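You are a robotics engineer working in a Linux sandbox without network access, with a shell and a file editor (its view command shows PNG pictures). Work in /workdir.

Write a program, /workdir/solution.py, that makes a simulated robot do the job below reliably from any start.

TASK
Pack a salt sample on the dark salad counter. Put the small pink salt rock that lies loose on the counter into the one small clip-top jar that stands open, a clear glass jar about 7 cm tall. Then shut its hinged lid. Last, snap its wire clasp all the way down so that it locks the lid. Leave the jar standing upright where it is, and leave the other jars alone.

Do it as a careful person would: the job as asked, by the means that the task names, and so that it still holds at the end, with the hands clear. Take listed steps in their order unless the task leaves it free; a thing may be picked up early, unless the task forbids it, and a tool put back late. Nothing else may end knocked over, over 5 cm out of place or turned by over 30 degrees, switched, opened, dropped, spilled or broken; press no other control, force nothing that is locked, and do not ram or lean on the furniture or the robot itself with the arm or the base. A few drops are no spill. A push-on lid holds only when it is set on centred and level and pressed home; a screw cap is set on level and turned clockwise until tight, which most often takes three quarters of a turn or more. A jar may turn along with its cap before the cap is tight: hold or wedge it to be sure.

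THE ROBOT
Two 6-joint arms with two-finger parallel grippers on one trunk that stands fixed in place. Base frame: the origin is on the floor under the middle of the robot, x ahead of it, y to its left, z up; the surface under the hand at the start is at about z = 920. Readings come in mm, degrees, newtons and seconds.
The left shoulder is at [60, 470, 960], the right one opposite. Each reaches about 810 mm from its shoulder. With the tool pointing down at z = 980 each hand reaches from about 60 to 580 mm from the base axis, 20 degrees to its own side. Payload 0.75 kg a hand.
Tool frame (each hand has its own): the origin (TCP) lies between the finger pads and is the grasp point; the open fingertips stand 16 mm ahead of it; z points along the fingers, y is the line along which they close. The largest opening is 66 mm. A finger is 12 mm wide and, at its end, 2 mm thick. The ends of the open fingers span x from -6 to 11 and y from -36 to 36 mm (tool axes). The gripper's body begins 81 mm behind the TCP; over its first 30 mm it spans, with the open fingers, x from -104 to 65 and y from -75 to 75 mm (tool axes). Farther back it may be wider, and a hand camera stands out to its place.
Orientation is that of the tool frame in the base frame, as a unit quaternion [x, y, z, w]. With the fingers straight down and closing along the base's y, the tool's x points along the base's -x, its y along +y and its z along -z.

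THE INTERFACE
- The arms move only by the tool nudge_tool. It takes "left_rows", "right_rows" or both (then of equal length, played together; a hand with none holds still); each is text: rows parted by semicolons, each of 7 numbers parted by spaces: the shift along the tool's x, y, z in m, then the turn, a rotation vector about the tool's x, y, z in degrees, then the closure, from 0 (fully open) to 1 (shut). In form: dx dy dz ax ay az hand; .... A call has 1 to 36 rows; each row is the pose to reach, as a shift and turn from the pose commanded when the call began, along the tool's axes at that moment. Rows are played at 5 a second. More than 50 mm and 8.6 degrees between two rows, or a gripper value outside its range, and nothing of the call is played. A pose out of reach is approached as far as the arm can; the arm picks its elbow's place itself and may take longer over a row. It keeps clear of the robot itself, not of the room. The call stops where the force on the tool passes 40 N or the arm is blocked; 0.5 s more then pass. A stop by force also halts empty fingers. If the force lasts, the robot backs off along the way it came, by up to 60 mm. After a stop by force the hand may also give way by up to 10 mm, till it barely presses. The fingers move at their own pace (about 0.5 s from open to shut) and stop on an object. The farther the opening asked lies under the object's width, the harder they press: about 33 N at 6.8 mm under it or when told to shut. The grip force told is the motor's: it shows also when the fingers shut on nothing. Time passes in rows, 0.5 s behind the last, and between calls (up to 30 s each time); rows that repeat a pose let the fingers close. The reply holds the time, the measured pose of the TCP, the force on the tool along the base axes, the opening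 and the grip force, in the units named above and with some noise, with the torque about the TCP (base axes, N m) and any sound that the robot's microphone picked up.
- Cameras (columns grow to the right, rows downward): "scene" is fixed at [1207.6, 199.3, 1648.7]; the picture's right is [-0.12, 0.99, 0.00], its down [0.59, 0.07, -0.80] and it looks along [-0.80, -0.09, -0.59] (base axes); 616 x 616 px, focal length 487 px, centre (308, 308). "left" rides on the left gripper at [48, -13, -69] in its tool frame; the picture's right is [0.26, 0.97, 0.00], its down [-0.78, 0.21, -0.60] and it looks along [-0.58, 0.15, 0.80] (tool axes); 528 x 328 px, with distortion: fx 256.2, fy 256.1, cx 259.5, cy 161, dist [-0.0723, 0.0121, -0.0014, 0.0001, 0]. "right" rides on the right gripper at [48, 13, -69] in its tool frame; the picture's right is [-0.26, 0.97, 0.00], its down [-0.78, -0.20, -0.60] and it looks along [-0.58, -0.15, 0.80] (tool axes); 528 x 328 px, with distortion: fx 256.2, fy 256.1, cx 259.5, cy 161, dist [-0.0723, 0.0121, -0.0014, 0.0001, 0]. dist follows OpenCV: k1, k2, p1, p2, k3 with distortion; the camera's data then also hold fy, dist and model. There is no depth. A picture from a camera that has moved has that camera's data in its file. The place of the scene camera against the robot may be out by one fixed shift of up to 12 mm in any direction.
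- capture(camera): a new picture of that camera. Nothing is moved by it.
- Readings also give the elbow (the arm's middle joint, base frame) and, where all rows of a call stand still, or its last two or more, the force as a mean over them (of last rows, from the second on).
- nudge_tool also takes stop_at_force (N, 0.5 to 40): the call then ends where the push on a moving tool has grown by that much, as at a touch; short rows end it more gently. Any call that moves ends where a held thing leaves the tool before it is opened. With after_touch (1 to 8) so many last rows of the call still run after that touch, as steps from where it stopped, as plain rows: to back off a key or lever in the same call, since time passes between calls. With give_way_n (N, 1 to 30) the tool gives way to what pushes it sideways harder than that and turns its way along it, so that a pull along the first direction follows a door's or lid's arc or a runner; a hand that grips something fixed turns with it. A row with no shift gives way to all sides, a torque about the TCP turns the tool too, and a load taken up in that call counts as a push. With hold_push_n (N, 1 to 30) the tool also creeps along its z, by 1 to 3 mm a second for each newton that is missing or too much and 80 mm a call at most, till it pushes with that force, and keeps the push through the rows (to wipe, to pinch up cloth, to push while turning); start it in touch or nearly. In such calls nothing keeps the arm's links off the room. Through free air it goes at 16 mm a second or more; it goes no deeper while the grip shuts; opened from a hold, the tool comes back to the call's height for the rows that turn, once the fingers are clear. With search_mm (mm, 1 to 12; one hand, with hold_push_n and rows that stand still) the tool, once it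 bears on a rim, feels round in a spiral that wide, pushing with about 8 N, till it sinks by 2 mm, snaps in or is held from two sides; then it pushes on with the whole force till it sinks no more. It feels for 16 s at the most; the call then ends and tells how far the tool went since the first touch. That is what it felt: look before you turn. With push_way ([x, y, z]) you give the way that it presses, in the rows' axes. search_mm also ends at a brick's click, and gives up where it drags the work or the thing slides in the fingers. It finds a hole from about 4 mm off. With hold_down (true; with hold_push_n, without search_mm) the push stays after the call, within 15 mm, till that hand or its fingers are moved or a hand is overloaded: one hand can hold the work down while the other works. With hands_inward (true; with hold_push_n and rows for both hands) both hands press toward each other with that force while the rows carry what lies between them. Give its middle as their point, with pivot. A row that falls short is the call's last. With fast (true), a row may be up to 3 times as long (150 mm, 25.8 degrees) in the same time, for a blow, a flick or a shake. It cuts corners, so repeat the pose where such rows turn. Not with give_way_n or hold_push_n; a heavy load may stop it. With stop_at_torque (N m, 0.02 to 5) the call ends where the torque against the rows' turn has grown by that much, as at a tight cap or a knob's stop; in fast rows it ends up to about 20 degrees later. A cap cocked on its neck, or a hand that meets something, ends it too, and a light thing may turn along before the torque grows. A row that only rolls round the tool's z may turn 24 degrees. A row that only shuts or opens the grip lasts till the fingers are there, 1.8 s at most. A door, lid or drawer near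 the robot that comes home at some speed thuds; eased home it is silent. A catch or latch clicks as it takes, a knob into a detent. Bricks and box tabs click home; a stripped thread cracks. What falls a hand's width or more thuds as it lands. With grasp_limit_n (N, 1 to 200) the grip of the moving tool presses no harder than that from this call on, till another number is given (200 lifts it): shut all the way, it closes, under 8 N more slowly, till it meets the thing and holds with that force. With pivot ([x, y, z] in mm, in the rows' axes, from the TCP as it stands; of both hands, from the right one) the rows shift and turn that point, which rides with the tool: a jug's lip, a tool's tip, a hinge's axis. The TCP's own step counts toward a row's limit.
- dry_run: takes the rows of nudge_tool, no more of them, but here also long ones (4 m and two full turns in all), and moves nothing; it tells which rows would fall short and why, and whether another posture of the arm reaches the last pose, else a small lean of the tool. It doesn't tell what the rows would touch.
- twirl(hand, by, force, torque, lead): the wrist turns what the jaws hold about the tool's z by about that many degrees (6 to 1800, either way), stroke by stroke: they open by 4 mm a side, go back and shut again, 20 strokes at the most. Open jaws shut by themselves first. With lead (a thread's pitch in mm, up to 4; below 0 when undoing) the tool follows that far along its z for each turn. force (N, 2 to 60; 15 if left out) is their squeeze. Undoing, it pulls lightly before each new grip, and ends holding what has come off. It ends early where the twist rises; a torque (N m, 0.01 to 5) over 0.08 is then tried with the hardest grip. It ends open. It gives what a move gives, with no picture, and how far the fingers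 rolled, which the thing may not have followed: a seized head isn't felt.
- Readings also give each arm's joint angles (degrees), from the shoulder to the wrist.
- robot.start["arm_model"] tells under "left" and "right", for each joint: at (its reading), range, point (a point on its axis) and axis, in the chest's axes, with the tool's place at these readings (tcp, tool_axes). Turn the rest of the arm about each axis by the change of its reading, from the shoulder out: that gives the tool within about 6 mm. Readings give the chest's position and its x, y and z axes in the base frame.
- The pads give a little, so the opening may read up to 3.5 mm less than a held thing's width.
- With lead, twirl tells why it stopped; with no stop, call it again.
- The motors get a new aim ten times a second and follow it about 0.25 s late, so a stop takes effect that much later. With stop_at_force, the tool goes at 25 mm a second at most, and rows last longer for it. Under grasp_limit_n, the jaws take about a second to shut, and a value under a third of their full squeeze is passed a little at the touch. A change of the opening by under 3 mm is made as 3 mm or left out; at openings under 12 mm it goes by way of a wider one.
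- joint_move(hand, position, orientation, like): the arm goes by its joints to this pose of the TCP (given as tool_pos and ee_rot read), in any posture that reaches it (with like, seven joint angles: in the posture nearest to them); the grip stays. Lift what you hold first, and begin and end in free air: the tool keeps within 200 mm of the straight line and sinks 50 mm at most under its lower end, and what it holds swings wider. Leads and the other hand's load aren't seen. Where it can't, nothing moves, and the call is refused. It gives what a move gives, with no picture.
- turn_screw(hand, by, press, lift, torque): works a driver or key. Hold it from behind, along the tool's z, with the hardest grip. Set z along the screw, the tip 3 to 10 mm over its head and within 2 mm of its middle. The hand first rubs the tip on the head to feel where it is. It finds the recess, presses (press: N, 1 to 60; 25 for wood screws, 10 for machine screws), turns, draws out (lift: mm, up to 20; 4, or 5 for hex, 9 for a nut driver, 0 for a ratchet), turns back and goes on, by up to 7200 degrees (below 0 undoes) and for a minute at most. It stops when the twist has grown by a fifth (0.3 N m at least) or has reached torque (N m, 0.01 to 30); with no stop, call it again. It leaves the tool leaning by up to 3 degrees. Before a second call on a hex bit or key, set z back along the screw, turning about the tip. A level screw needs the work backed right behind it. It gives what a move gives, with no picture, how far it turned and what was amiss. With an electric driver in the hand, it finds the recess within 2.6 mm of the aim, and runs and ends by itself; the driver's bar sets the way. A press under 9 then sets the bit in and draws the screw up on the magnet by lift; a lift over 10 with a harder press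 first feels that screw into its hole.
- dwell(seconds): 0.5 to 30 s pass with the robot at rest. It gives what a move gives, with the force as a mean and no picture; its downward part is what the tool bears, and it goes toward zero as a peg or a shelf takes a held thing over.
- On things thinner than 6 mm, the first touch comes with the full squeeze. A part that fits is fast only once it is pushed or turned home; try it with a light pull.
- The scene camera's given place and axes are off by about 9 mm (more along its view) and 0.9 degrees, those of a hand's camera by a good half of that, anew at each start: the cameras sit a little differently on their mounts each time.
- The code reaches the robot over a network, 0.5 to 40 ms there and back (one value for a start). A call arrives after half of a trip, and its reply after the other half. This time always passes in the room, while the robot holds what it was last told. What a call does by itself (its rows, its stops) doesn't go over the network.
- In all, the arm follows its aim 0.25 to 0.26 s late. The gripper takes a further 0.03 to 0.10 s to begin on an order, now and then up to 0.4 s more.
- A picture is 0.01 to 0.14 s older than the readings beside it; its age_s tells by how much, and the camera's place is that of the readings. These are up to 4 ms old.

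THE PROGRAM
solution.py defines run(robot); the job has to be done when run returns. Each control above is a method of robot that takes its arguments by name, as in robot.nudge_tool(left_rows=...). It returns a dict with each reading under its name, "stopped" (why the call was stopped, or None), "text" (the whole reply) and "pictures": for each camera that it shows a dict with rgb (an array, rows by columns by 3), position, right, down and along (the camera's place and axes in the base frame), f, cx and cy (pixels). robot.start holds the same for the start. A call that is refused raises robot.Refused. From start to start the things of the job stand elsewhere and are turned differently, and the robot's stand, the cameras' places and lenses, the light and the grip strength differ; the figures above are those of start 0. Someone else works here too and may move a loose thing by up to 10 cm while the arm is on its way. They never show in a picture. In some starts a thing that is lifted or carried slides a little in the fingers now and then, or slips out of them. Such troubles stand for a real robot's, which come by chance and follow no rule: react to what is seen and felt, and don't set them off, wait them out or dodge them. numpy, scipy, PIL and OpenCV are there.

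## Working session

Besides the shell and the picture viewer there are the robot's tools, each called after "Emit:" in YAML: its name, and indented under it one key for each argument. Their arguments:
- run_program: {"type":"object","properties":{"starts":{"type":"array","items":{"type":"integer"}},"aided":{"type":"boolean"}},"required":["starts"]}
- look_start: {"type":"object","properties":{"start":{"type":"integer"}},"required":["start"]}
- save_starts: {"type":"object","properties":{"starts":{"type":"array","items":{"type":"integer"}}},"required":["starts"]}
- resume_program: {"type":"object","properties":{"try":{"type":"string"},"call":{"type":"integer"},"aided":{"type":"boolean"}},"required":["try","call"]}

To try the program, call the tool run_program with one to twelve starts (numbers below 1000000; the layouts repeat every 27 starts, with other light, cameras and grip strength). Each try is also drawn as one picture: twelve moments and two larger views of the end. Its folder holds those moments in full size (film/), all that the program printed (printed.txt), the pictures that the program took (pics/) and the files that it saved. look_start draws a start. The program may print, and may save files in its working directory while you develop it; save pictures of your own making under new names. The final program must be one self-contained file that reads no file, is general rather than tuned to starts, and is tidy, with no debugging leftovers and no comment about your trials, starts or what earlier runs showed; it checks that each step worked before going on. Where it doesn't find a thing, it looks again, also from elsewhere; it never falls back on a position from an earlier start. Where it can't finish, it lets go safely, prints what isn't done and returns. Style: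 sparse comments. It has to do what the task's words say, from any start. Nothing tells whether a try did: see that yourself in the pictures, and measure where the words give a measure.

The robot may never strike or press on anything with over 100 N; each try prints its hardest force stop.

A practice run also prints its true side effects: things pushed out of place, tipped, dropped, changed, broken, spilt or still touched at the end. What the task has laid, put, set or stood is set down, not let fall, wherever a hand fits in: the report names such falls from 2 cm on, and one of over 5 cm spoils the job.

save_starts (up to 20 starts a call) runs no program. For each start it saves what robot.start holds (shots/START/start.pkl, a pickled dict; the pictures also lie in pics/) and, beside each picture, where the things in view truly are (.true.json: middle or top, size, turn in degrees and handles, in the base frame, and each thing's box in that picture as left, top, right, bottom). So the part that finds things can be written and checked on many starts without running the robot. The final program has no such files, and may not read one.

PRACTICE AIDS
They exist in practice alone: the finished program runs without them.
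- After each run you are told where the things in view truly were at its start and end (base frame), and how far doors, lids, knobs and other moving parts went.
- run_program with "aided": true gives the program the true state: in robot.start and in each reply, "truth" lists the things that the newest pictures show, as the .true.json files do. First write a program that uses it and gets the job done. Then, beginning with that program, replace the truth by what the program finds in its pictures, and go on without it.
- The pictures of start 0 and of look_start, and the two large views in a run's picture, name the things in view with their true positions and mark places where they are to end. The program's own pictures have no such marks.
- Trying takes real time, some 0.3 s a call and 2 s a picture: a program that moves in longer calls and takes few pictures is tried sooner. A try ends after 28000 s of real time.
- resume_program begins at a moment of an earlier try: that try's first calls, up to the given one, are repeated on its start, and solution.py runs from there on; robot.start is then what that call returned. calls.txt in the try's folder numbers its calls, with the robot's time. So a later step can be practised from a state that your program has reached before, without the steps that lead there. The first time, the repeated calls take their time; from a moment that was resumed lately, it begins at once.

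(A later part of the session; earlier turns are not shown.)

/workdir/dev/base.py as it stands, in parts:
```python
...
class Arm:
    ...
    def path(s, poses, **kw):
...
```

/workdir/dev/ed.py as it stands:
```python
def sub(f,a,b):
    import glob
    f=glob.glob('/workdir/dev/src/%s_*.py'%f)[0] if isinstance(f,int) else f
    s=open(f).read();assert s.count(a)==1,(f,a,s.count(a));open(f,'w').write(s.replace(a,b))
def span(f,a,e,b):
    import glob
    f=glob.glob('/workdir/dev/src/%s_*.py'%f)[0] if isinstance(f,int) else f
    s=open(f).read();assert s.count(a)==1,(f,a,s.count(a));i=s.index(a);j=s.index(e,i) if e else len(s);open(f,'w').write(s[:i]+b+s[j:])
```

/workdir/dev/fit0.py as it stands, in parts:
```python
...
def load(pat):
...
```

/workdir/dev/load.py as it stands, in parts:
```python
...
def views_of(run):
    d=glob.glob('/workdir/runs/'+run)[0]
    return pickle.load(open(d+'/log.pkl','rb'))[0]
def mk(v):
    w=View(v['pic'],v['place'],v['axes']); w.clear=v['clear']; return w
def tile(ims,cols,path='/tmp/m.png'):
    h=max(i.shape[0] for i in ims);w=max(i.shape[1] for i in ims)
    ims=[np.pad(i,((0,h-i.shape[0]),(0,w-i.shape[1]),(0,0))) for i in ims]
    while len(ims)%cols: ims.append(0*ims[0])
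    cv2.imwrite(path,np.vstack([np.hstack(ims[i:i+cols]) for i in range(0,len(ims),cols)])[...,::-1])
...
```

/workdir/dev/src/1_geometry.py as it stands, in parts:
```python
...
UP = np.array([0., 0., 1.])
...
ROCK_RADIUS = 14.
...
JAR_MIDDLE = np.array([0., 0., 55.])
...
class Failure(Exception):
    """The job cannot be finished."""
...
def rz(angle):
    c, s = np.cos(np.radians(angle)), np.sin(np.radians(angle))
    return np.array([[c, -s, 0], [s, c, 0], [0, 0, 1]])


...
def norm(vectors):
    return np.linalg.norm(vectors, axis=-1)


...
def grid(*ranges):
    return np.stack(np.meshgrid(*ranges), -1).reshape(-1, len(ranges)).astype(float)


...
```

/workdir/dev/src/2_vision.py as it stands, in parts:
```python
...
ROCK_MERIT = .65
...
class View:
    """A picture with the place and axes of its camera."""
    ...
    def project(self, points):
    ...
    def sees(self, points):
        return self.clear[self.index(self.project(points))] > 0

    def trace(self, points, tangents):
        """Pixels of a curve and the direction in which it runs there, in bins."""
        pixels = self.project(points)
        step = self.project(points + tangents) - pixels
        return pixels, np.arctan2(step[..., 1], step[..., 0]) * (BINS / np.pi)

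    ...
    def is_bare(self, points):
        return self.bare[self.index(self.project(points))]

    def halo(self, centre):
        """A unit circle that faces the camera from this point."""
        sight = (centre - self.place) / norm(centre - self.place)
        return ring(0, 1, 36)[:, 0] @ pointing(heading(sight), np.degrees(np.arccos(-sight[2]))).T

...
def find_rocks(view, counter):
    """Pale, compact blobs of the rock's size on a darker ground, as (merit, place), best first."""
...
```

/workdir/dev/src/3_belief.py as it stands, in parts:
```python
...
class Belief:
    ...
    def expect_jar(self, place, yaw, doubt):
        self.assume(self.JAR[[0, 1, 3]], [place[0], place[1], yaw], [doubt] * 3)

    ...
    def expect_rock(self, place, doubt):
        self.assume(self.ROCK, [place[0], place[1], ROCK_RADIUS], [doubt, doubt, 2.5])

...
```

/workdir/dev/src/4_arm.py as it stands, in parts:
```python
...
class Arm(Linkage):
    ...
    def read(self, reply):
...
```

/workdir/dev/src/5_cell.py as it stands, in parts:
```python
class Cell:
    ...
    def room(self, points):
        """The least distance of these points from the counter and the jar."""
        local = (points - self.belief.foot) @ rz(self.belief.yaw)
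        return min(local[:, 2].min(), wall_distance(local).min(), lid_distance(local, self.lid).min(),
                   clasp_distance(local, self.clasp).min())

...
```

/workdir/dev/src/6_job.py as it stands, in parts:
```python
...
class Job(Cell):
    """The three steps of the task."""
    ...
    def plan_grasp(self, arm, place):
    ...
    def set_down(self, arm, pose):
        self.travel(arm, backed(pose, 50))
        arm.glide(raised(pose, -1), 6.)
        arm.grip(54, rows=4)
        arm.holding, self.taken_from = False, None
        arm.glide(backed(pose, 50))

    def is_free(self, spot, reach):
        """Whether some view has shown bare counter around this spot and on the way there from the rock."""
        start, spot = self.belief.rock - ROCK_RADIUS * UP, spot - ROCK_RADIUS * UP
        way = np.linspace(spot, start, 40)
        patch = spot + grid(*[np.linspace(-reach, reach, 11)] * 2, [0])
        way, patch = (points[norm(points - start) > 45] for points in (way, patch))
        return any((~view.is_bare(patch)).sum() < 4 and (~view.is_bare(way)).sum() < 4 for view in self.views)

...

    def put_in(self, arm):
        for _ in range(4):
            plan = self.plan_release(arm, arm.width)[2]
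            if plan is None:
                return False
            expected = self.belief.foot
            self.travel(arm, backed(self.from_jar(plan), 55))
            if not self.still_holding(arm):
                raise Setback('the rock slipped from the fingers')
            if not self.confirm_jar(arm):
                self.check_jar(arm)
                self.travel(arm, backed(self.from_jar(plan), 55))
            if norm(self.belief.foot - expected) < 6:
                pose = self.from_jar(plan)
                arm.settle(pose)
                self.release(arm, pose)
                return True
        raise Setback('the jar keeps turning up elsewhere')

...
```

View /workdir/runs/051_start2765/film.png

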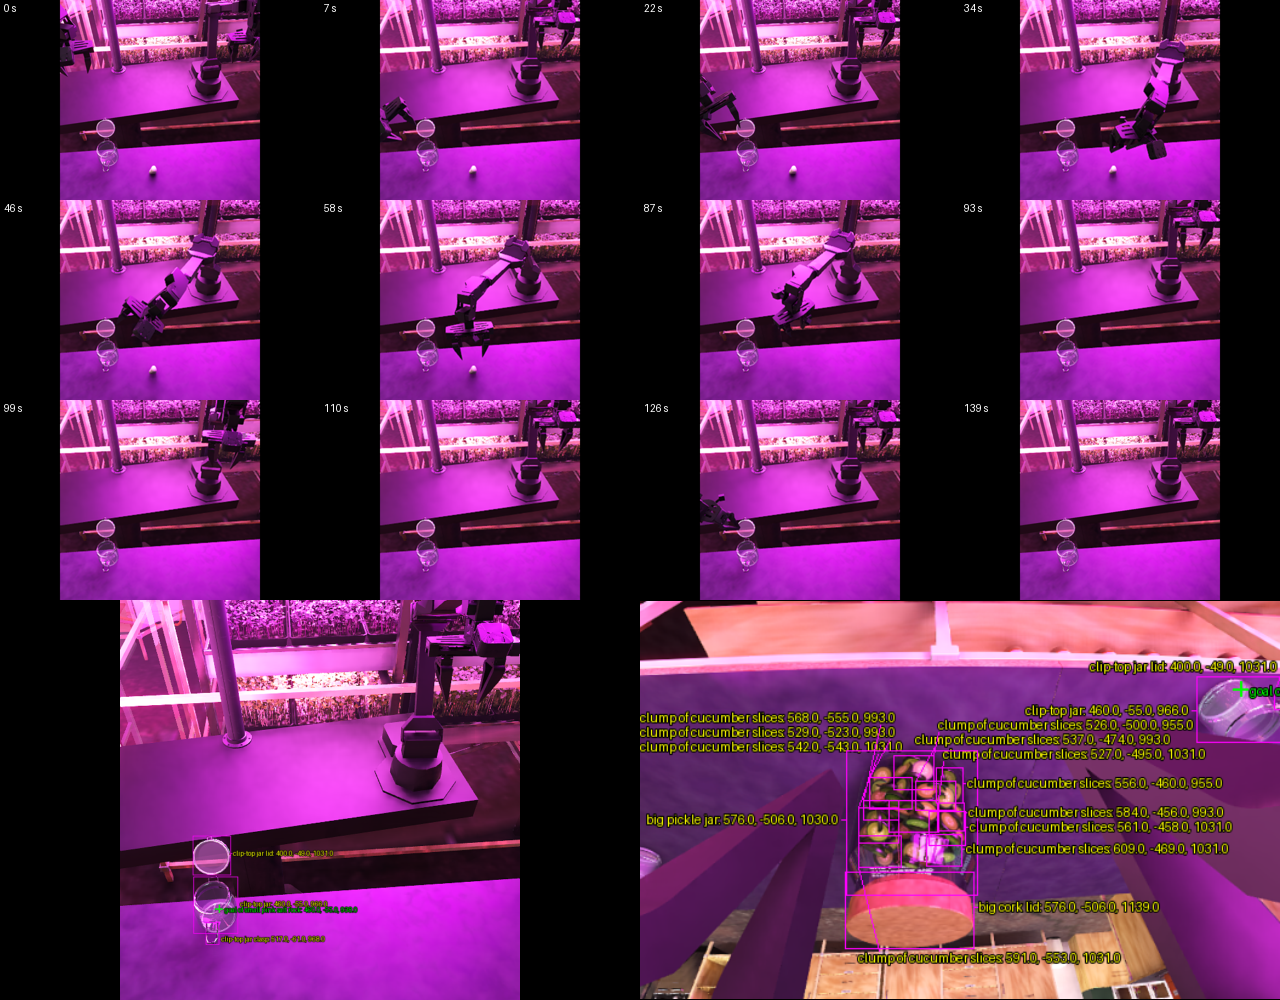

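```bash
cd /workdir && cat dev/src/2_vision.py
```

```text
BOTTOM, GASKET, NECK, HINGE, LID_WIRE, CLASP = range(6)
BINS = 12
DIRECTIONS = [rz(180 * index / BINS)[:2, 0].tolist() for index in range(BINS)]
PLAIN = .22
ROCK_MERIT = .65


def ring(centre, radius, count):
    angle = np.arange(count) * 2 * np.pi / count
    c, s, zero = np.cos(angle), np.sin(angle), np.zeros(count)
    return np.stack([centre + radius * np.c_[c, s, zero], np.c_[-s, c, zero]], 1)


def line(a, b, spacing=3.):
    span = np.subtract(b, a)
    count = max(1, round(norm(span) / spacing))
    points = a + span * (np.arange(count)[:, None] + .5) / count
    return np.stack([points, np.tile(span / norm(span), (count, 1))], 1)


def loop(*corners):
    """A wire through the corners and back through their mirror images."""
    path = np.vstack([corners, corners[::-1] * MIRROR])
    return np.vstack([line(a, b, 2.2) for a, b in zip(path, path[1:])])


def placed(curve, origin, axes):
    return curve @ axes.T + [origin, np.zeros(3)]


def jar_outline(lid, clasp, camera=UP):
    """Points and tangents along the jar's rings and wires, and the part that each is on."""
    fork = [1.9, 9, 25.2]
    wire = np.vstack([loop([.3, 9, 2], fork, [-1.5, 5.1, 34]), loop(fork, [9.2, 7, 31.8])])
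    parts = {BOTTOM: ring([0, 0, 1.8], 29.2, 36),
             GASKET: placed(ring([36.3, 0, 0], 29.9, 48), LID_PIVOT, ry(-lid)),
             NECK: ring([0, 0, 64.1], 32.1, 44),
             HINGE: loop([-31.3, 7.9, 64.1], [-36, 7.9, 74]),
             CLASP: placed(wire, CLASP_PIVOT, ry(clasp))}
    if not lid:
        parts[LID_WIRE] = np.vstack([ring([.3, 0, 79], 31.6, 44), loop([32, 4, 79], [37.2, 4, 77.5])])
        parts[NECK] = parts[NECK][parts[NECK][:, 0, :2] @ camera[:2] >= 0]
    return np.vstack(list(parts.values())), np.repeat(list(parts), [len(p) for p in parts.values()])


def ridges(image, sigma):
    """The strength of bright lines, for one after another of the directions that they may run in."""
    blurred = cv2.GaussianBlur(image, (0, 0), sigma)
    xx, xy, yy = (cv2.Sobel(blurred, -1, a, b) * (-sigma * sigma / 4) for a, b in ((2, 0), (1, 1), (0, 2)))
    for c, s in DIRECTIONS:
        across = xx * (s * s) - xy * (2 * s * c) + yy * (c * c)
        yield np.maximum(across - .7 * abs(xx + yy - across), 0)


def edges(image, sigma):
    """The strength of colour edges for each direction that they may run in."""
    blurred = cv2.GaussianBlur(image, (0, 0), sigma)
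    dx, dy = cv2.Sobel(blurred, -1, 1, 0), cv2.Sobel(blurred, -1, 0, 1)
    return np.stack([norm(dy * c - dx * s) for c, s in DIRECTIONS])


def spread(maps, sigma, grow=1):
    result = np.empty_like(maps)
    for index in np.ndindex(maps.shape[:-2]):
        result[index] = cv2.GaussianBlur(cv2.dilate(maps[index], np.ones((grow, grow), np.uint8)), (0, 0), sigma)
    return result


class View:
    """A picture with the place and axes of its camera."""

    def __init__(self, picture, place=None, axes=None):
        self.rgb = np.asarray(picture['rgb'], np.float32)
        self.focal = np.array([picture['f'], picture.get('fy', picture['f'])])
        self.centre = np.array([picture['cx'], picture['cy']])
        self.dist = np.array(picture.get('dist', np.zeros(5)), float)
        self.place = np.array(picture['position'], float) if place is None else place
        self.axes = np.c_[picture['right'], picture['down'], picture['along']] if axes is None else axes
        self.clear = np.pad(np.ones(np.subtract(self.rgb.shape[:2], 6), np.uint8), 3)

    def project(self, points):
        local = (points - self.place) @ self.axes
        flat = np.clip(local[..., :2] / np.maximum(local[..., 2:], 1), -1.6, 1.6)
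        if self.dist.any():
            k1, k2, p1, p2, k3 = self.dist
            x, y = flat[..., 0], flat[..., 1]
            r = x * x + y * y
            gain = 1 + r * (k1 + r * (k2 + r * k3)) + 2 * p1 * y + 2 * p2 * x
            flat = np.stack([x * gain + p2 * r, y * gain + p1 * r], -1)
        return flat * self.focal + self.centre

    def on_plane(self, pixel, height):
        flat = ((pixel - self.centre) / self.focal).reshape(1, 1, 2)
        ray = self.axes @ np.r_[cv2.undistortPoints(flat, np.eye(3), self.dist).ravel(), 1]
        return self.place + ray * (height - self.place[2]) / min(ray[2], -1e-3)

    def index(self, pixels):
        rows, columns = self.clear.shape
        whole = np.rint(pixels).astype(int)
        return np.clip(whole[..., 1], 0, rows - 1), np.clip(whole[..., 0], 0, columns - 1)

    def sees(self, points):
        return self.clear[self.index(self.project(points))] > 0

    def trace(self, points, tangents):
        """Pixels of a curve and the direction in which it runs there, in bins."""
        pixels = self.project(points)
        step = self.project(points + tangents) - pixels
        return pixels, np.arctan2(step[..., 1], step[..., 0]) * (BINS / np.pi)

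    def sample(self, maps, layer, points, tangents):
        pixels, way = self.trace(points, tangents)
        return maps[(layer, np.rint(way).astype(int) % BINS, *self.index(pixels))]

    def scan(self, maps, layer, curve, shifts):
        """The mean response along a curve for each shift of it."""
        return np.concatenate([self.sample(maps, layer, some[:, None] + curve[:, 0], curve[:, 1]).mean(1)
                               for some in np.array_split(shifts, len(shifts) * len(curve) // 30000 + 1)])

    def snap(self, maps, layer, curve, window):
        """The strongest response across a curve: its pixels, the normals, and its strength."""
        pixels, way = self.trace(curve[:, 0], curve[:, 1])
        normal = np.c_[-np.sin(way * np.pi / BINS), np.cos(way * np.pi / BINS)]
        offsets = np.arange(-window, window + .01, .25)
        tried = pixels + offsets[:, None, None] * normal
        where = np.broadcast_arrays(layer, np.rint(way) % BINS, tried[..., 1], tried[..., 0])
        profile = cv2.GaussianBlur(map_coordinates(maps, where, order=1), (1, 9), 0)
        best = profile.argmax(0)
        inside = (best > 0) & (best < len(offsets) - 1)
        return pixels + offsets[best, None] * normal, normal, profile.max(0) * inside

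    def align(self, maps, layer, curve_at, x, prior, slack, windows):
        """Fit the parameters of a curve to the picture; returns them and their covariance."""
        for window in windows:
            found, normal, strength = self.snap(maps, layer, curve_at(x), window)
            for _ in range(3):
                miss, slope = jacobian(lambda v: ((self.project(curve_at(v)[:, 0]) - found) * normal).sum(1), x)
                scale = max(.6, window / 4)
                weight = strength ** 2 / (scale ** 2 + miss ** 2) / 4
                information = slope.T * weight @ slope + np.diag(slack ** -2.)
                x = x - np.linalg.solve(information, slope.T @ (weight * miss) + (x - prior) / slack ** 2)
        return x, np.linalg.inv(information)

    @cached_property
    def lines(self):
        """Layer 0 answers to the pale rims of glass and gasket, layer 1 to bright or dark wire."""
        green = np.log(self.rgb[..., 1] + 40)
        purple = np.log(self.rgb[..., ::2].mean(2) + 60)
        maps = np.empty((2, BINS, *green.shape), np.float32)
        kinds = zip(ridges(green, 2. if self.dist.any() else 1.4), ridges(green, 1.2), ridges(-purple, 1.2))
        for index, (rim, bright, dark) in enumerate(kinds):
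            both = np.stack([rim, spread(np.maximum(bright, dark), .7)])
            maps[:, index] = both / (both + .05) * self.clear
        return maps

    @cached_property
    def broad_lines(self):
        return spread(self.lines, 1.5 if self.dist.any() else .8, 3)

    @cached_property
    def bare(self):
        """The pixels that show the plain violet of the empty counter."""
        colour = cv2.GaussianBlur(np.log(self.rgb + 40), (0, 0), 1.3)
        contrast = cv2.morphologyEx(colour, cv2.MORPH_GRADIENT, np.ones((5, 5), np.uint8)).max(2)
        return (contrast < .22) & (colour[..., 1] < colour[..., 2] - .15) & (self.clear > 0)

    def is_bare(self, points):
        return self.bare[self.index(self.project(points))]

    def halo(self, centre):
        """A unit circle that faces the camera from this point."""
        sight = (centre - self.place) / norm(centre - self.place)
        return ring(0, 1, 36)[:, 0] @ pointing(heading(sight), np.degrees(np.arccos(-sight[2]))).T

    def bare_share(self, centre, radius):
        circle = centre + radius * self.halo(centre)
        return self.is_bare(circle).sum() / max(self.sees(circle).sum(), 24)


def finger_outline(opening):
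    curve = np.vstack([line(a, b) for a, b in FINGER_EDGES + [0, (opening - WIDE) / 2, 0]])
    return np.vstack([curve, curve * MIRROR])


def locate_camera(pictures, place, axes):
    """Where a hand camera truly sits, from the edges of the open fingers in its pictures."""
    view = View(pictures[0], place, axes)
    strength = (sum(np.sqrt(edges(np.sqrt(View(p).rgb + 5), .8)) for p in pictures) / len(pictures)) ** 2
    maps = (strength / (strength + 5) * view.clear)[None]
    curve = finger_outline(WIDE)
    shifts = grid(*[np.arange(-18, 18.1, 1.5)] * 3)
    score = view.scan(spread(maps, 2.5), 0, curve, -shifts)

    def curve_at(x):
        turn = from_rotvec(x[3:]).T
        return placed(curve, place - turn @ (place + x[:3]), turn)

    x, _ = view.align(maps, 0, curve_at, np.r_[shifts[score.argmax()], 0, 0, 0], np.zeros(6),
                      np.array([7, 7, 7, .6, .6, .6]), (8, 4, 3, 2.5))
    return place + x[:3], from_rotvec(x[3:]) @ axes


def jar_candidates(view, feet, yaws, lid, clasp, count):
    """The distinct places and turns (x, y, z, yaw) at which the jar's outline fits best."""
    curve, part = jar_outline(lid, clasp)
    layer = (part >= NECK).astype(int)

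    def scores(spots, yaw, use):
        return view.scan(view.broad_lines, layer[use], curve[use] @ rz(yaw).T, spots)

    feet = feet[view.sees(feet + JAR_MIDDLE) | view.sees(feet)]
    rings = np.flatnonzero(np.isin(part, (BOTTOM, NECK if lid else GASKET)))[::2]
    feet = feet[np.argsort(-scores(feet, 0, rings))[:40000 // len(yaws)]]
    score = np.concatenate([scores(feet, yaw, slice(None)) for yaw in yaws])
    poses = np.c_[np.tile(feet, (len(yaws), 1)), np.repeat(yaws, len(feet))]
    found = []
    while len(found) < count and score.max(initial=0) > 0:
        best = poses[score.argmax()]
        found.append(best)
        score[(norm(poses[:, :2] - best[:2]) < 12) & (abs(wrap(poses[:, 3] - best[3])) < 25)] = 0
    return found


class JarFit:
    """The jar in one view; pose holds its middle, its tilts about x and y, and its yaw."""

    def __init__(self, view, guess, lid, clasp, slack, windows):
        self.view, self.lid = view, lid
        self.camera = (view.place - guess[:3]) @ rz(guess[3])
        curve, part = jar_outline(lid, 0, self.camera)
        wire = curve[part == CLASP] - [CLASP_PIVOT, np.zeros(3)]

        def curve_at(x):
            curve[part == CLASP] = placed(wire, CLASP_PIVOT, ry(x[6]))
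            return self.put(curve, x)

        start = np.r_[guess[:3] + JAR_MIDDLE, 0, 0, guess[3], clasp]
        x, covariance = view.align(view.lines, part >= NECK, curve_at, start, start, np.array(slack, float), windows)
        self.pose, self.covariance = x[:6], covariance[:6, :6]
        self.guess = np.r_[x[:3] - JAR_MIDDLE, x[5]]
        self.clasp = float(np.clip(x[6], 0, CLASP_OPEN))
        response = self.response(lid, self.clasp)
        self.share = len(response) / len(curve)
        self.score = response.sum() / max(len(response), 1)
        self.merit = (self.score - PLAIN) * self.share

    @staticmethod
    def put(curve, pose):
        axes = from_rotvec([pose[3], pose[4], 0]) @ rz(pose[5])
        return placed(curve, pose[:3] - axes @ JAR_MIDDLE, axes)

    def response(self, lid, clasp, parts=range(6), turn=0.):
        """The line response along the visible stretch of these parts."""
        curve, part = jar_outline(lid, clasp, self.camera)
        use = np.isin(part, parts)
        curve = self.put(curve[use], self.pose + [0, 0, 0, 0, 0, turn])
        response = self.view.sample(self.view.lines, (part[use] >= NECK).astype(int), curve[:, 0], curve[:, 1])
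        return response[self.view.sees(curve[:, 0])]

    def evidence(self, lid, clasp, parts, turn=0.):
        return (self.response(lid, clasp, parts, turn) - PLAIN).sum()

    def likeliest_state(self, swing):
        """The jar's place and turn, its lid's angle and its clasp's angle as the picture suggests them."""
        turns = np.arange(-swing, swing + 1, 3)
        gasket, turn, lid = max((self.evidence(lid, 0, [GASKET], turn), turn, lid)
                                for turn, lid in product(turns, np.r_[LID_OPEN, np.arange(30, 119, 4)]))
        if gasket > 9:
            turns = [turn]
        else:
            lid = 0
        _, turn, clasp = max((self.evidence(lid, clasp, [HINGE, CLASP], turn), turn, clasp)
                             for turn, clasp in product(turns, np.arange(0, CLASP_OPEN + 1, 4)))
        return self.guess + [0, 0, 0, turn], lid, clasp

    def is_sure(self):
        return self.score > .42 and self.share > .65 and self.view.bare_share(self.pose[:3] - 15 * UP, 62) > .35

    def rock_contrast(self):
        """How much paler than its surroundings the palest rock-sized patch on the jar's floor is."""
        view = self.view
        green = np.log(view.rgb[..., 1] + 25)
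        spots = grid(np.arange(-18, 19, 2), np.arange(-18, 19, 2), [ROCK_RADIUS + 4])
        spots = self.guess[:3] + spots[norm(spots[:, :2]) < 18.5, None]
        circle = view.halo(self.guess[:3])
        inner = view.index(view.project(spots + np.vstack([3 * circle, 6 * circle, 8 * circle])))
        outer = view.index(view.project(spots + 19 * circle))
        return (np.percentile((green * view.clear)[inner], 20, axis=1) - np.percentile(green[outer], 65, axis=1)).max()


def fit_jar(view, feet, yaws, lid, clasp, calibrated):
    """The best fit of the jar near these places, with its lid and clasp as they show."""
    refine = partial(JarFit, view, slack=[15, 15, 4, 1, 1, 10, 6] if calibrated else [15, 15, 15, 3, 3, 10, 6])
    fits = []
    for state in {0, lid or LID_OPEN}:
        guesses = jar_candidates(view, feet, yaws, state, clasp, 3)
        if guesses:
            fit = max((refine(guess, state, clasp, windows=(6, 4, 3, 2)) for guess in guesses), key=lambda f: f.merit)
            other = refine(*fit.likeliest_state(24), windows=(3, 2, 2))
            fits.append(other if other.merit > fit.merit + .01 else fit)
    return max(fits, key=lambda fit: fit.merit, default=None)


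def find_rocks(view, counter):
    """Pale, compact blobs of the rock's size on a darker ground, as (merit, place), best first."""
    height = counter + ROCK_RADIUS
    green = cv2.GaussianBlur(np.log(view.rgb[..., 1] + 25), (0, 0), .8)
    found = []
    for level in np.arange(4., 5.55, .08):
        count, labels, boxes, centres = cv2.connectedComponentsWithStats((green > level).astype(np.uint8))
        for label in np.flatnonzero((boxes[:, 4] > 40) & (boxes[:, 4] < 8000)):
            place = view.on_plane(centres[label], height)
            local = (place - view.place) @ view.axes
            radius = ROCK_RADIUS * view.focal[0] / local[2] * np.sqrt(norm(local) / local[2])
            left, top, width, tall, area = boxes[label]
            size = np.sqrt(area / np.pi) / radius
            if not .65 < size < 1.25 or not (150 < place[0] < 950 and abs(place[1]) < 950):
                continue
            pad = int(radius * .7) + 4
            window = np.s_[max(top - pad, 0):top + tall + pad, max(left - pad, 0):left + width + pad]
            blob = (labels[window] == label).astype(np.uint8)
            outside = cv2.distanceTransform(1 - blob, cv2.DIST_L2, 5)
            if not view.clear[window][outside < 2].all():
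                continue
            roundness = cv2.distanceTransform(blob, cv2.DIST_L2, 5).max() / np.sqrt(area / np.pi)
            ground = green[window][(outside > 2.5) & (outside < pad)]
            contrast = np.median(green[window][blob > 0]) - np.percentile(ground, 90)
            if roundness > .7 and contrast > .2 and level > np.percentile(ground, 90) + .25 * contrast:
                merit = min(contrast, .8) + min(roundness, .85) - 2 * abs(size - .95) - ground.std()
                found.append((merit - 2 * max(.65 - view.bare_share(place, 30), 0), place))
    rocks = []
    for rock in found:
        if all(norm(rock[1] - other[1]) > 20 for other in rocks):
            rocks.append(rock)
    return sorted(rocks, key=lambda rock: -rock[0])
```

```bash
cd /workdir && cat dev/load.py && cat dev/debug.py && cat dev/mont.py
```

```text
import glob,pickle,sys,time
for f in sorted(glob.glob('/workdir/dev/src/*.py')): exec(compile(open(f).read(),f,'exec'))
np.set_printoptions(precision=1,suppress=True,linewidth=200)
def views_of(run):
    d=glob.glob('/workdir/runs/'+run)[0]
    return pickle.load(open(d+'/log.pkl','rb'))[0]
def mk(v):
    w=View(v['pic'],v['place'],v['axes']); w.clear=v['clear']; return w
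def tile(ims,cols,path='/tmp/m.png'):
    h=max(i.shape[0] for i in ims);w=max(i.shape[1] for i in ims)
    ims=[np.pad(i,((0,h-i.shape[0]),(0,w-i.shape[1]),(0,0))) for i in ims]
    while len(ims)%cols: ims.append(0*ims[0])
    cv2.imwrite(path,np.vstack([np.hstack(ims[i:i+cols]) for i in range(0,len(ims),cols)])[...,::-1])
def crop(w,centre,half=90,size=400,pts=(),text=''):
    c=w.project(centre);k=size/2/half
    M=np.array([[k,0,size/2-k*c[0]],[0,k,size/2-k*c[1]]])
    im=cv2.warpAffine(w.rgb.astype(np.uint8),M,(size,size),flags=cv2.INTER_CUBIC)
    for p,col in pts:
        for q in w.project(p): cv2.circle(im,tuple(((q-c)*k+size/2).round().astype(int).tolist()),1,col,-1)
    cv2.putText(im,text,(3,14),0,.45,(255,255,0),1)
    return im


# ---- debug harness (dev only)
import pickle, sys, time
np.set_printoptions(precision=1, suppress=True, linewidth=220)
CHEAT = False
class Spy:
    def __init__(s, robot):
        s.r, s.start, s.Refused, s.T, s.t = robot, robot.start, robot.Refused, {}, 0
        s.out = open('trace.txt', 'w'); s.views = []; s.rows = []; s.note(robot.start)
    def note(s, r):
        t = r.get('truth'); t = t.get('things', t) if isinstance(t, dict) else t
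        s.fresh = [x['name'] for x in t or []]
        s.T.update({x['name']: x for x in t or []}); s.t = r.get('t', s.t)
    def say(s, *a): print('%5.1f' % s.t, *a, file=s.out, flush=True)
    def state(s):
        j = s.T.get('clip-top jar')
        if not j: return ''
        k = s.T.get('small pink salt rock', {})
        return '| jar%s %d %d %d y%d t%d lid %.0f cl %.1f rock%s %s' % ('' if 'clip-top jar' in s.fresh else '?', *j['centre'], wrap(j['yaw'] - 90), j['tilt'], s.T['clip-top jar lid']['now'], s.T.get('clip-top jar clasp', {}).get('now', -1), '' if 'small pink salt rock' in s.fresh else '?', ' '.join('%d' % v for v in k.get('centre', [])))
    def __getattr__(s, name):
        def call(**k):
            r = getattr(s.r, name)(**k); s.note(r); return r
        return call
def who():
    f = sys._getframe(2); o = []
    while f:
        if f.f_code.co_name not in ('send', 'follow', 'play', 'run', '<module>', 'persist', 'work', '<lambda>') and 'solution' in f.f_code.co_filename: o.append(f.f_code.co_name)
        f = f.f_back
    return '/'.join(o[:2][::-1])
def patch(cls, name):
    def deco(fn):
        old = getattr(cls, name); setattr(cls, name, lambda *a, **k: fn(old, *a, **k))
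    return deco
@patch(Arm, 'send')
def send(old, a, poses, openings):
    try: old(a, poses, openings)
    finally:
        r = a.reply; F = np.array(r[a.side + '_ft_force'])
        a.robot.rows.append((a.side, a.reading, a.inverse(*a.command), a.way, F, r[a.side + '_ft_torque'], who(), a.joints, a.width))
        a.robot.say(a.side[0], who(), len(poses), 'err', (a.reported[0] - a.forward(a.goal)[0]).round(), 'tip', ((a.pose[0] - a.belief.foot) @ rz(a.belief.yaw)).round(), 'lean %.0f' % lean_of(a.pose[1]), 'F', F.round(), 'w', a.width, 'g', r[a.side + '_gripper_force'], a.robot.state(), *[l for l in r['text'].split('\n') if 'heard' in l], 'STOP ' + r['stopped'][8:60] if r['stopped'] else '')
def keep(job, arm, view, kind):
    pic = dict(arm.pictures[0]); pic['rgb'] = view.rgb.astype(np.uint8)
    job.robot.views.append(dict(kind=kind, pic=pic, place=view.place, axes=view.axes, clear=view.clear, foot=job.belief.foot, yaw=job.belief.yaw, rock=job.belief.rock, lid=job.lid, clasp=job.clasp, n=len(arm.sightings), T=dict(job.robot.T), t=job.robot.t, holding=arm.holding, side=arm.side))
@patch(Cell, 'sight_jar')
def sj(old, job, arm, view):
    keep(job, arm, view, 'jar'); b = job.belief; T = job.robot.T
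    now = np.r_[T['clip-top jar']['centre'], T['clip-top jar']['yaw']] if T else None
    if CHEAT and T and T['clip-top jar lid']['now'] < 10:
        b.mean[b.JAR] += wrap(now - job.was); job.was = now; job.lid = 0; job.clasp = T['clip-top jar clasp']['now']
        if len(arm.sightings) >= 3: job.robot.say('CHEAT', job.robot.state()); return True
    job.was = now
    ok = old(job, arm, view)
    job.robot.views[-1].update(ok=ok, foot2=b.foot, yaw2=b.yaw, cam2=arm.camera(arm.joints))
    job.robot.say('SEE jar', ok, *(['%.2f' % job.fit.score, b.last[0], '%.1f' % b.last[1], b.foot, 'yaw %.1f lid %.0f cl %.1f' % (wrap(b.yaw), job.lid, job.clasp)] if ok else []), job.robot.state()); return ok
@patch(Cell, 'confirm_jar')
def cj(old, job, arm):
    ok = old(job, arm); keep(job, arm, job.probe.view, 'confirm'); b = job.belief
    job.robot.say('SEE confirm', ok, '%.2f share %.2f' % (job.probe.score, job.probe.share), b.last[0], '%.1f' % b.last[1]); return ok
@patch(Cell, 'sight_rock')
def sr(old, job, arm, view):
    keep(job, arm, view, 'rock'); ok = old(job, arm, view); b = job.belief
    job.robot.say('SEE rock', ok, ['%.2f' % m for m, p in find_rocks(view, b.foot[2])], b.last[0], b.rock, 'h %.1f' % b.mean[18], job.robot.state()); return ok
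@patch(Cell, 'choose')
def ch(old, job, options):
    t = time.process_time(); r = old(job, options)
    if 'look' not in who() and 'choose_rock' not in who() and 'hand_on' not in who(): job.robot.say('PLAN', who(), '%.1f' % r[0], r[1] and r[1].side, '%.1fs' % (time.process_time() - t))
    return r
plain_run = run
def run(robot):
    spy = Spy(robot)
    try: plain_run(spy)
    finally: pickle.dump((spy.views, spy.rows, spy.T), open('log.pkl', 'wb'))
@patch(Arm, 'take_over')
def to(old, a):
    old(a)
    if a.reply['stopped']: a.robot.say('TAKEOVER STOP', a.reply['stopped'])
import sys,glob
from PIL import Image, ImageDraw
def mont(files,out,cols=3,scale=1.0):
    ims=[Image.open(f).convert('RGB') for f in files]
    w=int(max(i.width for i in ims)*scale);h=int(max(i.height for i in ims)*scale)
    W=Image.new('RGB',(w*cols,h*((len(ims)+cols-1)//cols)))
    for k,i in enumerate(ims):
        i=i.resize((int(i.width*scale),int(i.height*scale)),Image.LANCZOS)
        ImageDraw.Draw(i).text((3,3),files[k].split('/')[-1],fill=(255,255,0))
        W.paste(i,(w*(k%cols),h*(k//cols)))
    W.save(out)
if __name__=='__main__':
    mont(sys.argv[3:],'/tmp/m.png',int(sys.argv[1]),float(sys.argv[2]))
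```

```bash
cd /workdir && cat > dev/t_free.py <<'E'
exec(open('/workdir/dev/load.py').read())
import json
from PIL import Image
run='051_start2765'
V=views_of(run)
vs=[(v['t'],mk(v)) for v in V if v['t']<70]
for f in ('003','013'):
    p=json.load(open(f'/workdir/runs/{run}/pics/{f}_scene.json'));p['rgb']=np.array(Image.open(f'/workdir/runs/{run}/pics/{f}_scene.png').convert('RGB'));vs.append((-1,View(p)))
foot=np.array([459.3,-54.1,931.6]);rock=np.array([538,95.8,946.2])
spot=foot+rz(-4.9)@[-56,175,0];start=rock-[0,0,14]
print(spot)
ims=[]
for t,w in vs:
    way=np.linspace(spot,start,40);patch=spot+grid(*[np.linspace(-30,30,11)]*2,[0])
    way,patch=(p[norm(p-start)>45] for p in (way,patch))
    print(t,(~w.is_bare(patch)).sum(),(~w.is_bare(way)).sum())
    im=w.rgb.astype(np.uint8).copy();im[~w.bare]=(im[~w.bare]*.5+[0,100,0]).astype(np.uint8)
    for q in w.project(np.vstack([way,patch])):cv2.circle(im,tuple(q.round().astype(int).tolist()),1,(255,255,0),-1)
    if im.shape[0]>400: im=im[200:528,50:578]
    ims.append(im)
tile(ims[:-1],3)
E
python dev/t_free.py
```

```text
[418.5 125.  931.6]
7.2 101 11
15.9 18 3
20.8 48 3
33.8 98 9
39.1 113 25
46.2 121 25
52.4 121 25
55.8 54 3
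58.4 35 2
-1 4 3
-1 2 3
```

View /tmp/m.png

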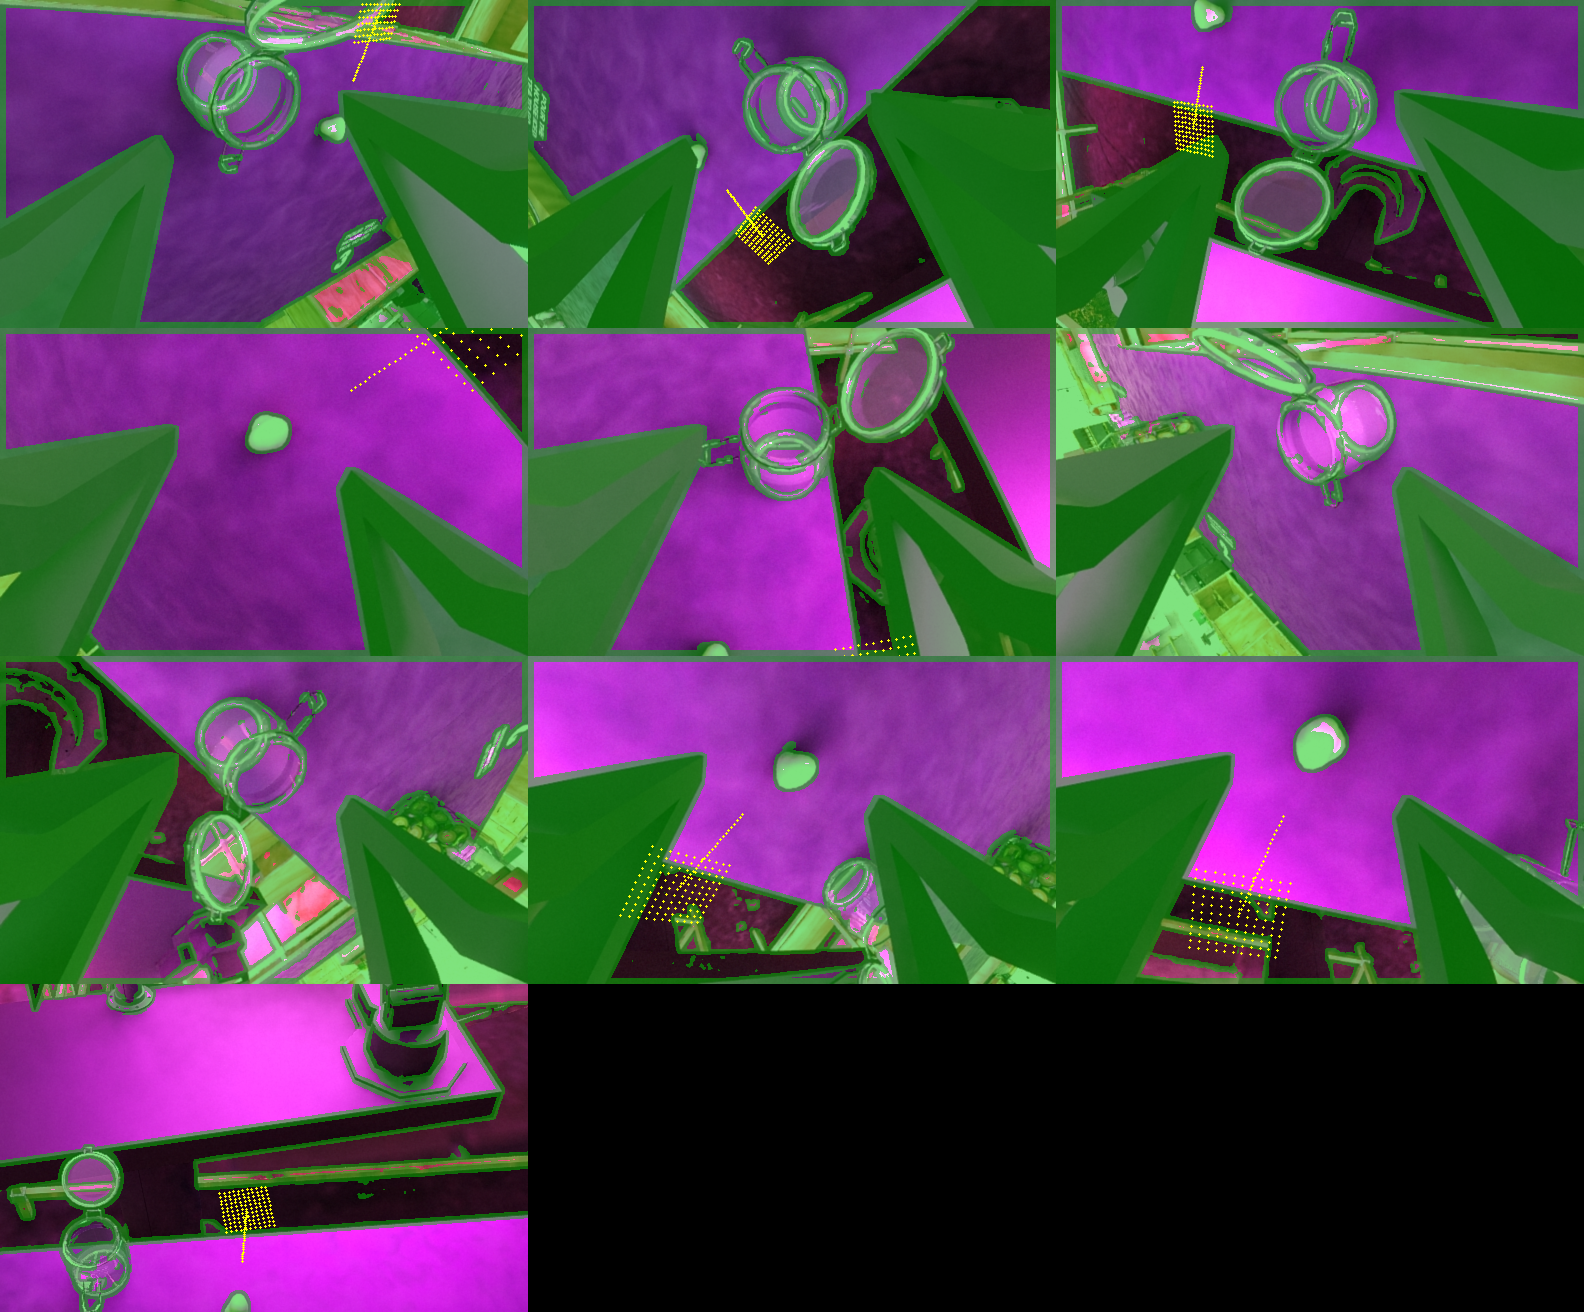

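```bash
cd /workdir
PYTHONPATH=dev python - <<'E'
from ed import *
sub(2,'''        return self.is_bare(circle).sum() / max(self.sees(circle).sum(), 24)
''','''        return self.is_bare(circle).sum() / max(self.sees(circle).sum(), 24)

    def shares_ground(self, place, points):
        """Which points lie on the same lit, unbroken stretch of counter as the rock at this place."""
        around, blue = self.index(self.project(place + 30 * self.halo(place))), self.rgb[..., 2] + 40
        lit = self.bare & (blue > .45 * np.median(blue[around]))
        labels = cv2.connectedComponents(lit.astype(np.uint8), connectivity=4)[1]
        return labels[self.index(self.project(points))] == np.bincount(labels[around], minlength=2)[1:].argmax() + 1
''')
span(6,'    def is_free(self','    def put_in(','''    def bare_spots(self):
        """Places for the rock, and how far the recent views show bare counter all round each."""
        rock, step = self.belief.rock, 6
        xs, ys = np.arange(-390, 151, step), np.arange(-600, 601, step)
        shifts = grid(xs, ys, [0]).reshape(len(xs), len(ys), 3)
        shown = norm(shifts) < 2 * ROCK_RADIUS
        for view in self.views:
            for merit, place in find_rocks(view, self.belief.foot[2]):
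                if merit > ROCK_MERIT and norm(place - rock) < 60:
                    shown |= view.shares_ground(place, place - ROCK_RADIUS * UP + shifts)
        margins = step * cv2.distanceTransform(cv2.medianBlur(shown.astype(np.uint8), 5), cv2.DIST_L2, 5)
        return (rock + shifts)[15:-15:5, 15:-15:5].reshape(-1, 3), margins[15:-15:5, 15:-15:5].ravel()

    def hand_on(self, arm):
        """Set the rock down on the bare counter where the other hand can take it."""
        other, rock = self.arms[arm is self.arms[0]], self.belief.rock
        spots, margins = self.bare_spots()
        costs = (np.maximum(norm(spots - arm.shoulder) - 20, norm(spots - other.shoulder))
                 + norm(spots - rock) / 3 + np.maximum(80 - margins, 0))
        found = []
        for index in [index for index in np.argsort(costs) if margins[index] > 35][:100]:
            spot = spots[index]
            cost = self.plan_grasp(other, spot)[0] if self.room(spot[None] + 60 * UP) > 50 else np.inf
            if cost < np.inf:
                own, _, pose = self.plan_grasp(arm, spot)
                cost += own + norm(spot - rock) / 100 + max(80 - margins[index], 0) / 20
                found += [(cost, spot, pose)] * (pose is not None)
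            if len(found) == 16:
                break
        if not found:
            raise Failure('no place on the counter is within the reach of both hands')
        _, self.free_spots['rock'], pose = min(found, key=lambda entry: entry[0])
        self.set_down(arm, pose)

''')
E
cat dev/ed.py; sed -n 1,110p dev/src/1_geometry.py; grep -l set_down runs/*/trace.txt
```

```text
def sub(f,a,b):
    import glob
    f=glob.glob('/workdir/dev/src/%s_*.py'%f)[0] if isinstance(f,int) else f
    s=open(f).read();assert s.count(a)==1,(f,a,s.count(a));open(f,'w').write(s.replace(a,b))
def span(f,a,e,b):
    import glob
    f=glob.glob('/workdir/dev/src/%s_*.py'%f)[0] if isinstance(f,int) else f
    s=open(f).read();assert s.count(a)==1,(f,a,s.count(a));i=s.index(a);j=s.index(e,i) if e else len(s);open(f,'w').write(s[:i]+b+s[j:])
"""Put the salt rock into the open clip-top jar, shut its lid and snap its clasp.

Lengths are in mm and angles in degrees. A pose is (midpoint of the fingertips, tool axes).
The jar's frame stands at its foot, with x toward the clasp.
"""
from collections import deque
from copy import copy
from functools import cached_property, partial
from itertools import product

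import cv2
import numpy as np
from scipy.ndimage import map_coordinates
from scipy.spatial.transform import Rotation

UP = np.array([0., 0., 1.])
MIRROR = np.array([1., -1., 1.])

UPPER_ARM, FOREARM, HAND, CRANK = 305.9, 300., 199.7, 11.23
TIP = np.array([2.4, 0., 16.])
WIDE = 66.1
FINGER_EDGES = np.array([
    [[-2.78, 33.29, 15.17], [-21.45, 38.27, -38.47]],
    [[1.18, 35.04, -1.63], [-12.79, 38.69, -41.55]],
    [[1.09, 35.14, -1.65], [9.17, 39.26, -42.91]],
    [[7.02, 33.51, 17.39], [17.21, 39.04, -35.89]],
    [[6.07, 34.90, 20.16], [17.10, 55.80, -31.86]],
    [[-2.13, 33.09, 15.62], [6.97, 33.24, 15.96]]])

COUNTER = 920.
ROCK_RADIUS = 14.
JAR_RADIUS, MOUTH_RADIUS, JAR_HEIGHT = 34., 27.2, 72.
JAR_MIDDLE = np.array([0., 0., 55.])
LID_PIVOT, LID_OPEN, LID_RADIUS, LID_TOP = np.array([-36., 0., 74.]), 125., 31., 82.
CLASP_PIVOT, CLASP_OPEN, CLASP_LENGTH, CLASP_WIDTH = np.array([37.3, 0., 46.]), 100., 33., 20.


class Setback(Exception):
    """A step went wrong and can be tried again."""


class ForceStop(Setback):
    """A move ended at the force limit."""


class Failure(Exception):
    """The job cannot be finished."""


def rx(angle):
    c, s = np.cos(np.radians(angle)), np.sin(np.radians(angle))
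    return np.array([[1, 0, 0], [0, c, -s], [0, s, c]])


def ry(angle):
    c, s = np.cos(np.radians(angle)), np.sin(np.radians(angle))
    return np.array([[c, 0, s], [0, 1, 0], [-s, 0, c]])


def rz(angle):
    c, s = np.cos(np.radians(angle)), np.sin(np.radians(angle))
    return np.array([[c, -s, 0], [s, c, 0], [0, 0, 1]])


def from_rotvec(vector):
    return Rotation.from_rotvec(vector, degrees=True).as_matrix()


def to_rotvec(axes):
    return Rotation.from_matrix(axes).as_rotvec(degrees=True)


def norm(vectors):
    return np.linalg.norm(vectors, axis=-1)


def heading(vector):
    return np.degrees(np.arctan2(vector[1], vector[0]))


def wrap(angle):
    return (angle + 180) % 360 - 180


def grid(*ranges):
    return np.stack(np.meshgrid(*ranges), -1).reshape(-1, len(ranges)).astype(float)


def jacobian(function, x, step=1e-3):
    base = function(x)
    return base, np.stack([(function(x + d * step) - base) / step for d in np.eye(len(x))], -1)


def pointing(azimuth, lean, roll=0.):
    """Tool axes with the fingers down and leaning toward the azimuth."""
    return rz(azimuth) @ ry(180 - lean) @ rz(roll)


def lean_of(axes):
    return np.degrees(np.arccos(np.clip(-axes[2, 2], -1, 1)))


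def on_lid(angle, along, out):
    return LID_PIVOT + ry(-angle) @ [along, 0, out]


def on_clasp(angle, along, out):
    return CLASP_PIVOT + ry(angle) @ [out, 0, along]


runs/027_start12/trace.txt
runs/027_start39/trace.txt
runs/028_start58/trace.txt
runs/028_start59/trace.txt
runs/028_start60/trace.txt
runs/029_start2/trace.txt
runs/029_start59/trace.txt
runs/030_start14/trace.txt
runs/030_start39/trace.txt
runs/031_start1003/trace.txt
runs/031_start20345/trace.txt
runs/031_start5512/trace.txt
runs/031_start7754/trace.txt
runs/031_start9968/trace.txt
runs/039_start39/trace.txt
runs/040_start12/trace.txt
runs/040_start39/trace.txt
runs/041_start22/trace.txt
runs/041_start2756/trace.txt
runs/042_start2712/trace.txt
runs/042_start2739/trace.txt
runs/043_start4/trace.txt
runs/044_start300001/trace.txt
runs/044_start300002/trace.txt
runs/044_start300009/trace.txt
runs/044_start300011/trace.txt
runs/051_start12/trace.txt
runs/051_start2765/trace.txt
```

```bash
cd /workdir && PYTHONPATH=dev python - <<'E'
from ed import *
sub(6,'reshape(len(xs), len(ys), 3)','reshape(len(ys), len(xs), 3)')
E
cat > dev/t_free.py <<'E'
exec(open('/workdir/dev/load.py').read())
import json,os,re
from PIL import Image
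class R:
    class Refused(Exception):pass
R.start=pickle.load(open('/workdir/shots/0/start.pkl','rb'))
ims=[]
for run in sys.argv[1:]:
    L=open(f'/workdir/runs/{run}/trace.txt').read().split('\n')
    l=[l for l in L if 'set_down' in l][0];t0=float(l.split()[0]);side=l.split()[1]
    V=[v for v in views_of(run) if v['t']<t0]
    vs=[(v['t'],mk(v)) for v in V]
    times={int(m[0]):float(m[1]) for m in re.findall(r'^\s*(\d+)\D+?([\d.]+) s',open(f'/workdir/runs/{run}/calls.txt').read(),re.M)}
    for f in sorted(glob.glob(f'/workdir/runs/{run}/pics/*_scene.png'))[1:]:
        t=times.get(int(os.path.basename(f)[:3]))
        if t is None: print('?',f,open(f'/workdir/runs/{run}/calls.txt').read()[:300]);break
        if t<t0:
            p=json.load(open(f[:-3]+'json'));p['rgb']=np.array(Image.open(f).convert('RGB'));vs.append((t,View(p)))
    vs=[w for t,w in sorted(vs,key=lambda e:e[0])]
    J=Job(R);B=J.belief;v=V[-1];B.expect_jar(v['foot']+JAR_MIDDLE,v['yaw'],1);B.mean[14]=v['foot'][2];B.expect_rock(v['rock'],1);J.free_spots=dict(jar=B.foot,rock=B.rock)
    J.views.extend(vs);t=time.time();spots,m=J.bare_spots();t1=time.time()-t
    J.set_down=lambda a,p:None
    arm=J.arms[side=='r']
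    try:J.hand_on(arm);s=J.free_spots['rock']
    except Failure as f:s=B.rock*0
    print(run,'rock',B.rock,'jar',B.foot,'spot',s,'margin',m[norm(spots-s).argmin()],'%.1f %.1f s'%(t1,time.time()-t))
    im=np.zeros((200,400,3),np.uint8)
    px=lambda p:(int(200+p[1]/3),int((p[0]-200)/3))
    for p,k in zip(spots,m):cv2.circle(im,px(p),4,(int(min(k*3,255)),)*3 if k>35 else (0,0,int(k>0)*200),-1)
    cv2.circle(im,px(B.rock),4,(255,0,0),-1);cv2.circle(im,px(B.foot),11,(0,255,255),1);cv2.circle(im,px(s),4,(0,255,0),-1);cv2.putText(im,run,(3,14),0,.45,(255,255,0),1)
    ims.append(im)
tile(ims,3)
E
python dev/t_free.py 051_start2765 051_start12 044_start300001 044_start300002 044_start300009 044_start300011 043_start4 042_start2712 041_start22 041_start2756 031_start1003 031_start20345 031_start5512 031_start7754 031_start9968
```

```text
051_start2765 rock [538.4  95.8 945.7] jar [459.2 -54.  931.7] spot [478.4 125.8 945.7] margin 42.0 0.2 10.7 s
051_start12 rock [657.4  44.9 943.7] jar [ 528.1 -222.7  929.7] spot [537.4 -15.1 943.7] margin 180.0 0.3 5.5 s
044_start300001 rock [432.9 271.8 937.6] jar [ 451.4 -109.6  923.6] spot [402.9  61.8 937.6] margin 99.54419 0.3 5.7 s
044_start300002 rock [589.6 369.9 932.5] jar [515.1 -19.9 918.5] spot [409.6  99.9 932.5] margin 73.1814 0.2 5.4 s
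044_start300009 rock [700.5  98.5 928.7] jar [ 571.1 -168.5  914.7] spot [490.5   8.5 928.7] margin 132.0 0.3 5.3 s
044_start300011 rock [529.5 180.7 930.7] jar [448.5 -73.2 916.7] spot [439.5 150.7 930.7] margin 48.0 0.3 13.5 s
043_start4 rock [431.9 274.5 937. ] jar [ 448.4 -108.2  923. ] spot [401.9  94.5 937. ] margin 108.0 0.3 4.6 s
042_start2712 rock [700.6  97.7 927.1] jar [ 571.1 -168.8  913.1] spot [490.6   7.7 927.1] margin 124.725586 0.3 5.3 s
041_start22 rock [574.1 207.6 935.2] jar [505.4 -86.7 921.2] spot [424.1  57.6 935.2] margin 108.0 0.2 4.9 s
041_start2756 rock [633.4  36.  930.7] jar [533.  -69.  916.7] spot [453.4 -24.  930.7] margin 100.725586 0.3 5.0 s
031_start1003 rock [432.8 273.1 931.4] jar [ 449.8 -108.2  917.4] spot [402.8  93.1 931.4] margin 95.907 0.3 5.1 s
031_start20345 rock [529.4 181.7 932.3] jar [448.8 -71.7 918.3] spot [439.4 151.7 932.3] margin 48.0 0.3 14.4 s
031_start5512 rock [430.7 272.6 927.8] jar [ 447.3 -108.8  913.8] spot [400.7  92.6 927.8] margin 89.907 0.3 4.7 s
031_start7754 rock [589.6 370.4 929.5] jar [515.  -19.6 915.5] spot [379.6  40.4 929.5] margin 75.54419 0.3 5.5 s
031_start9968 rock [589.6 369.3 928.9] jar [513.9 -20.5 914.9] spot [409.6  69.3 928.9] margin 91.10699 0.2 5.5 s
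```

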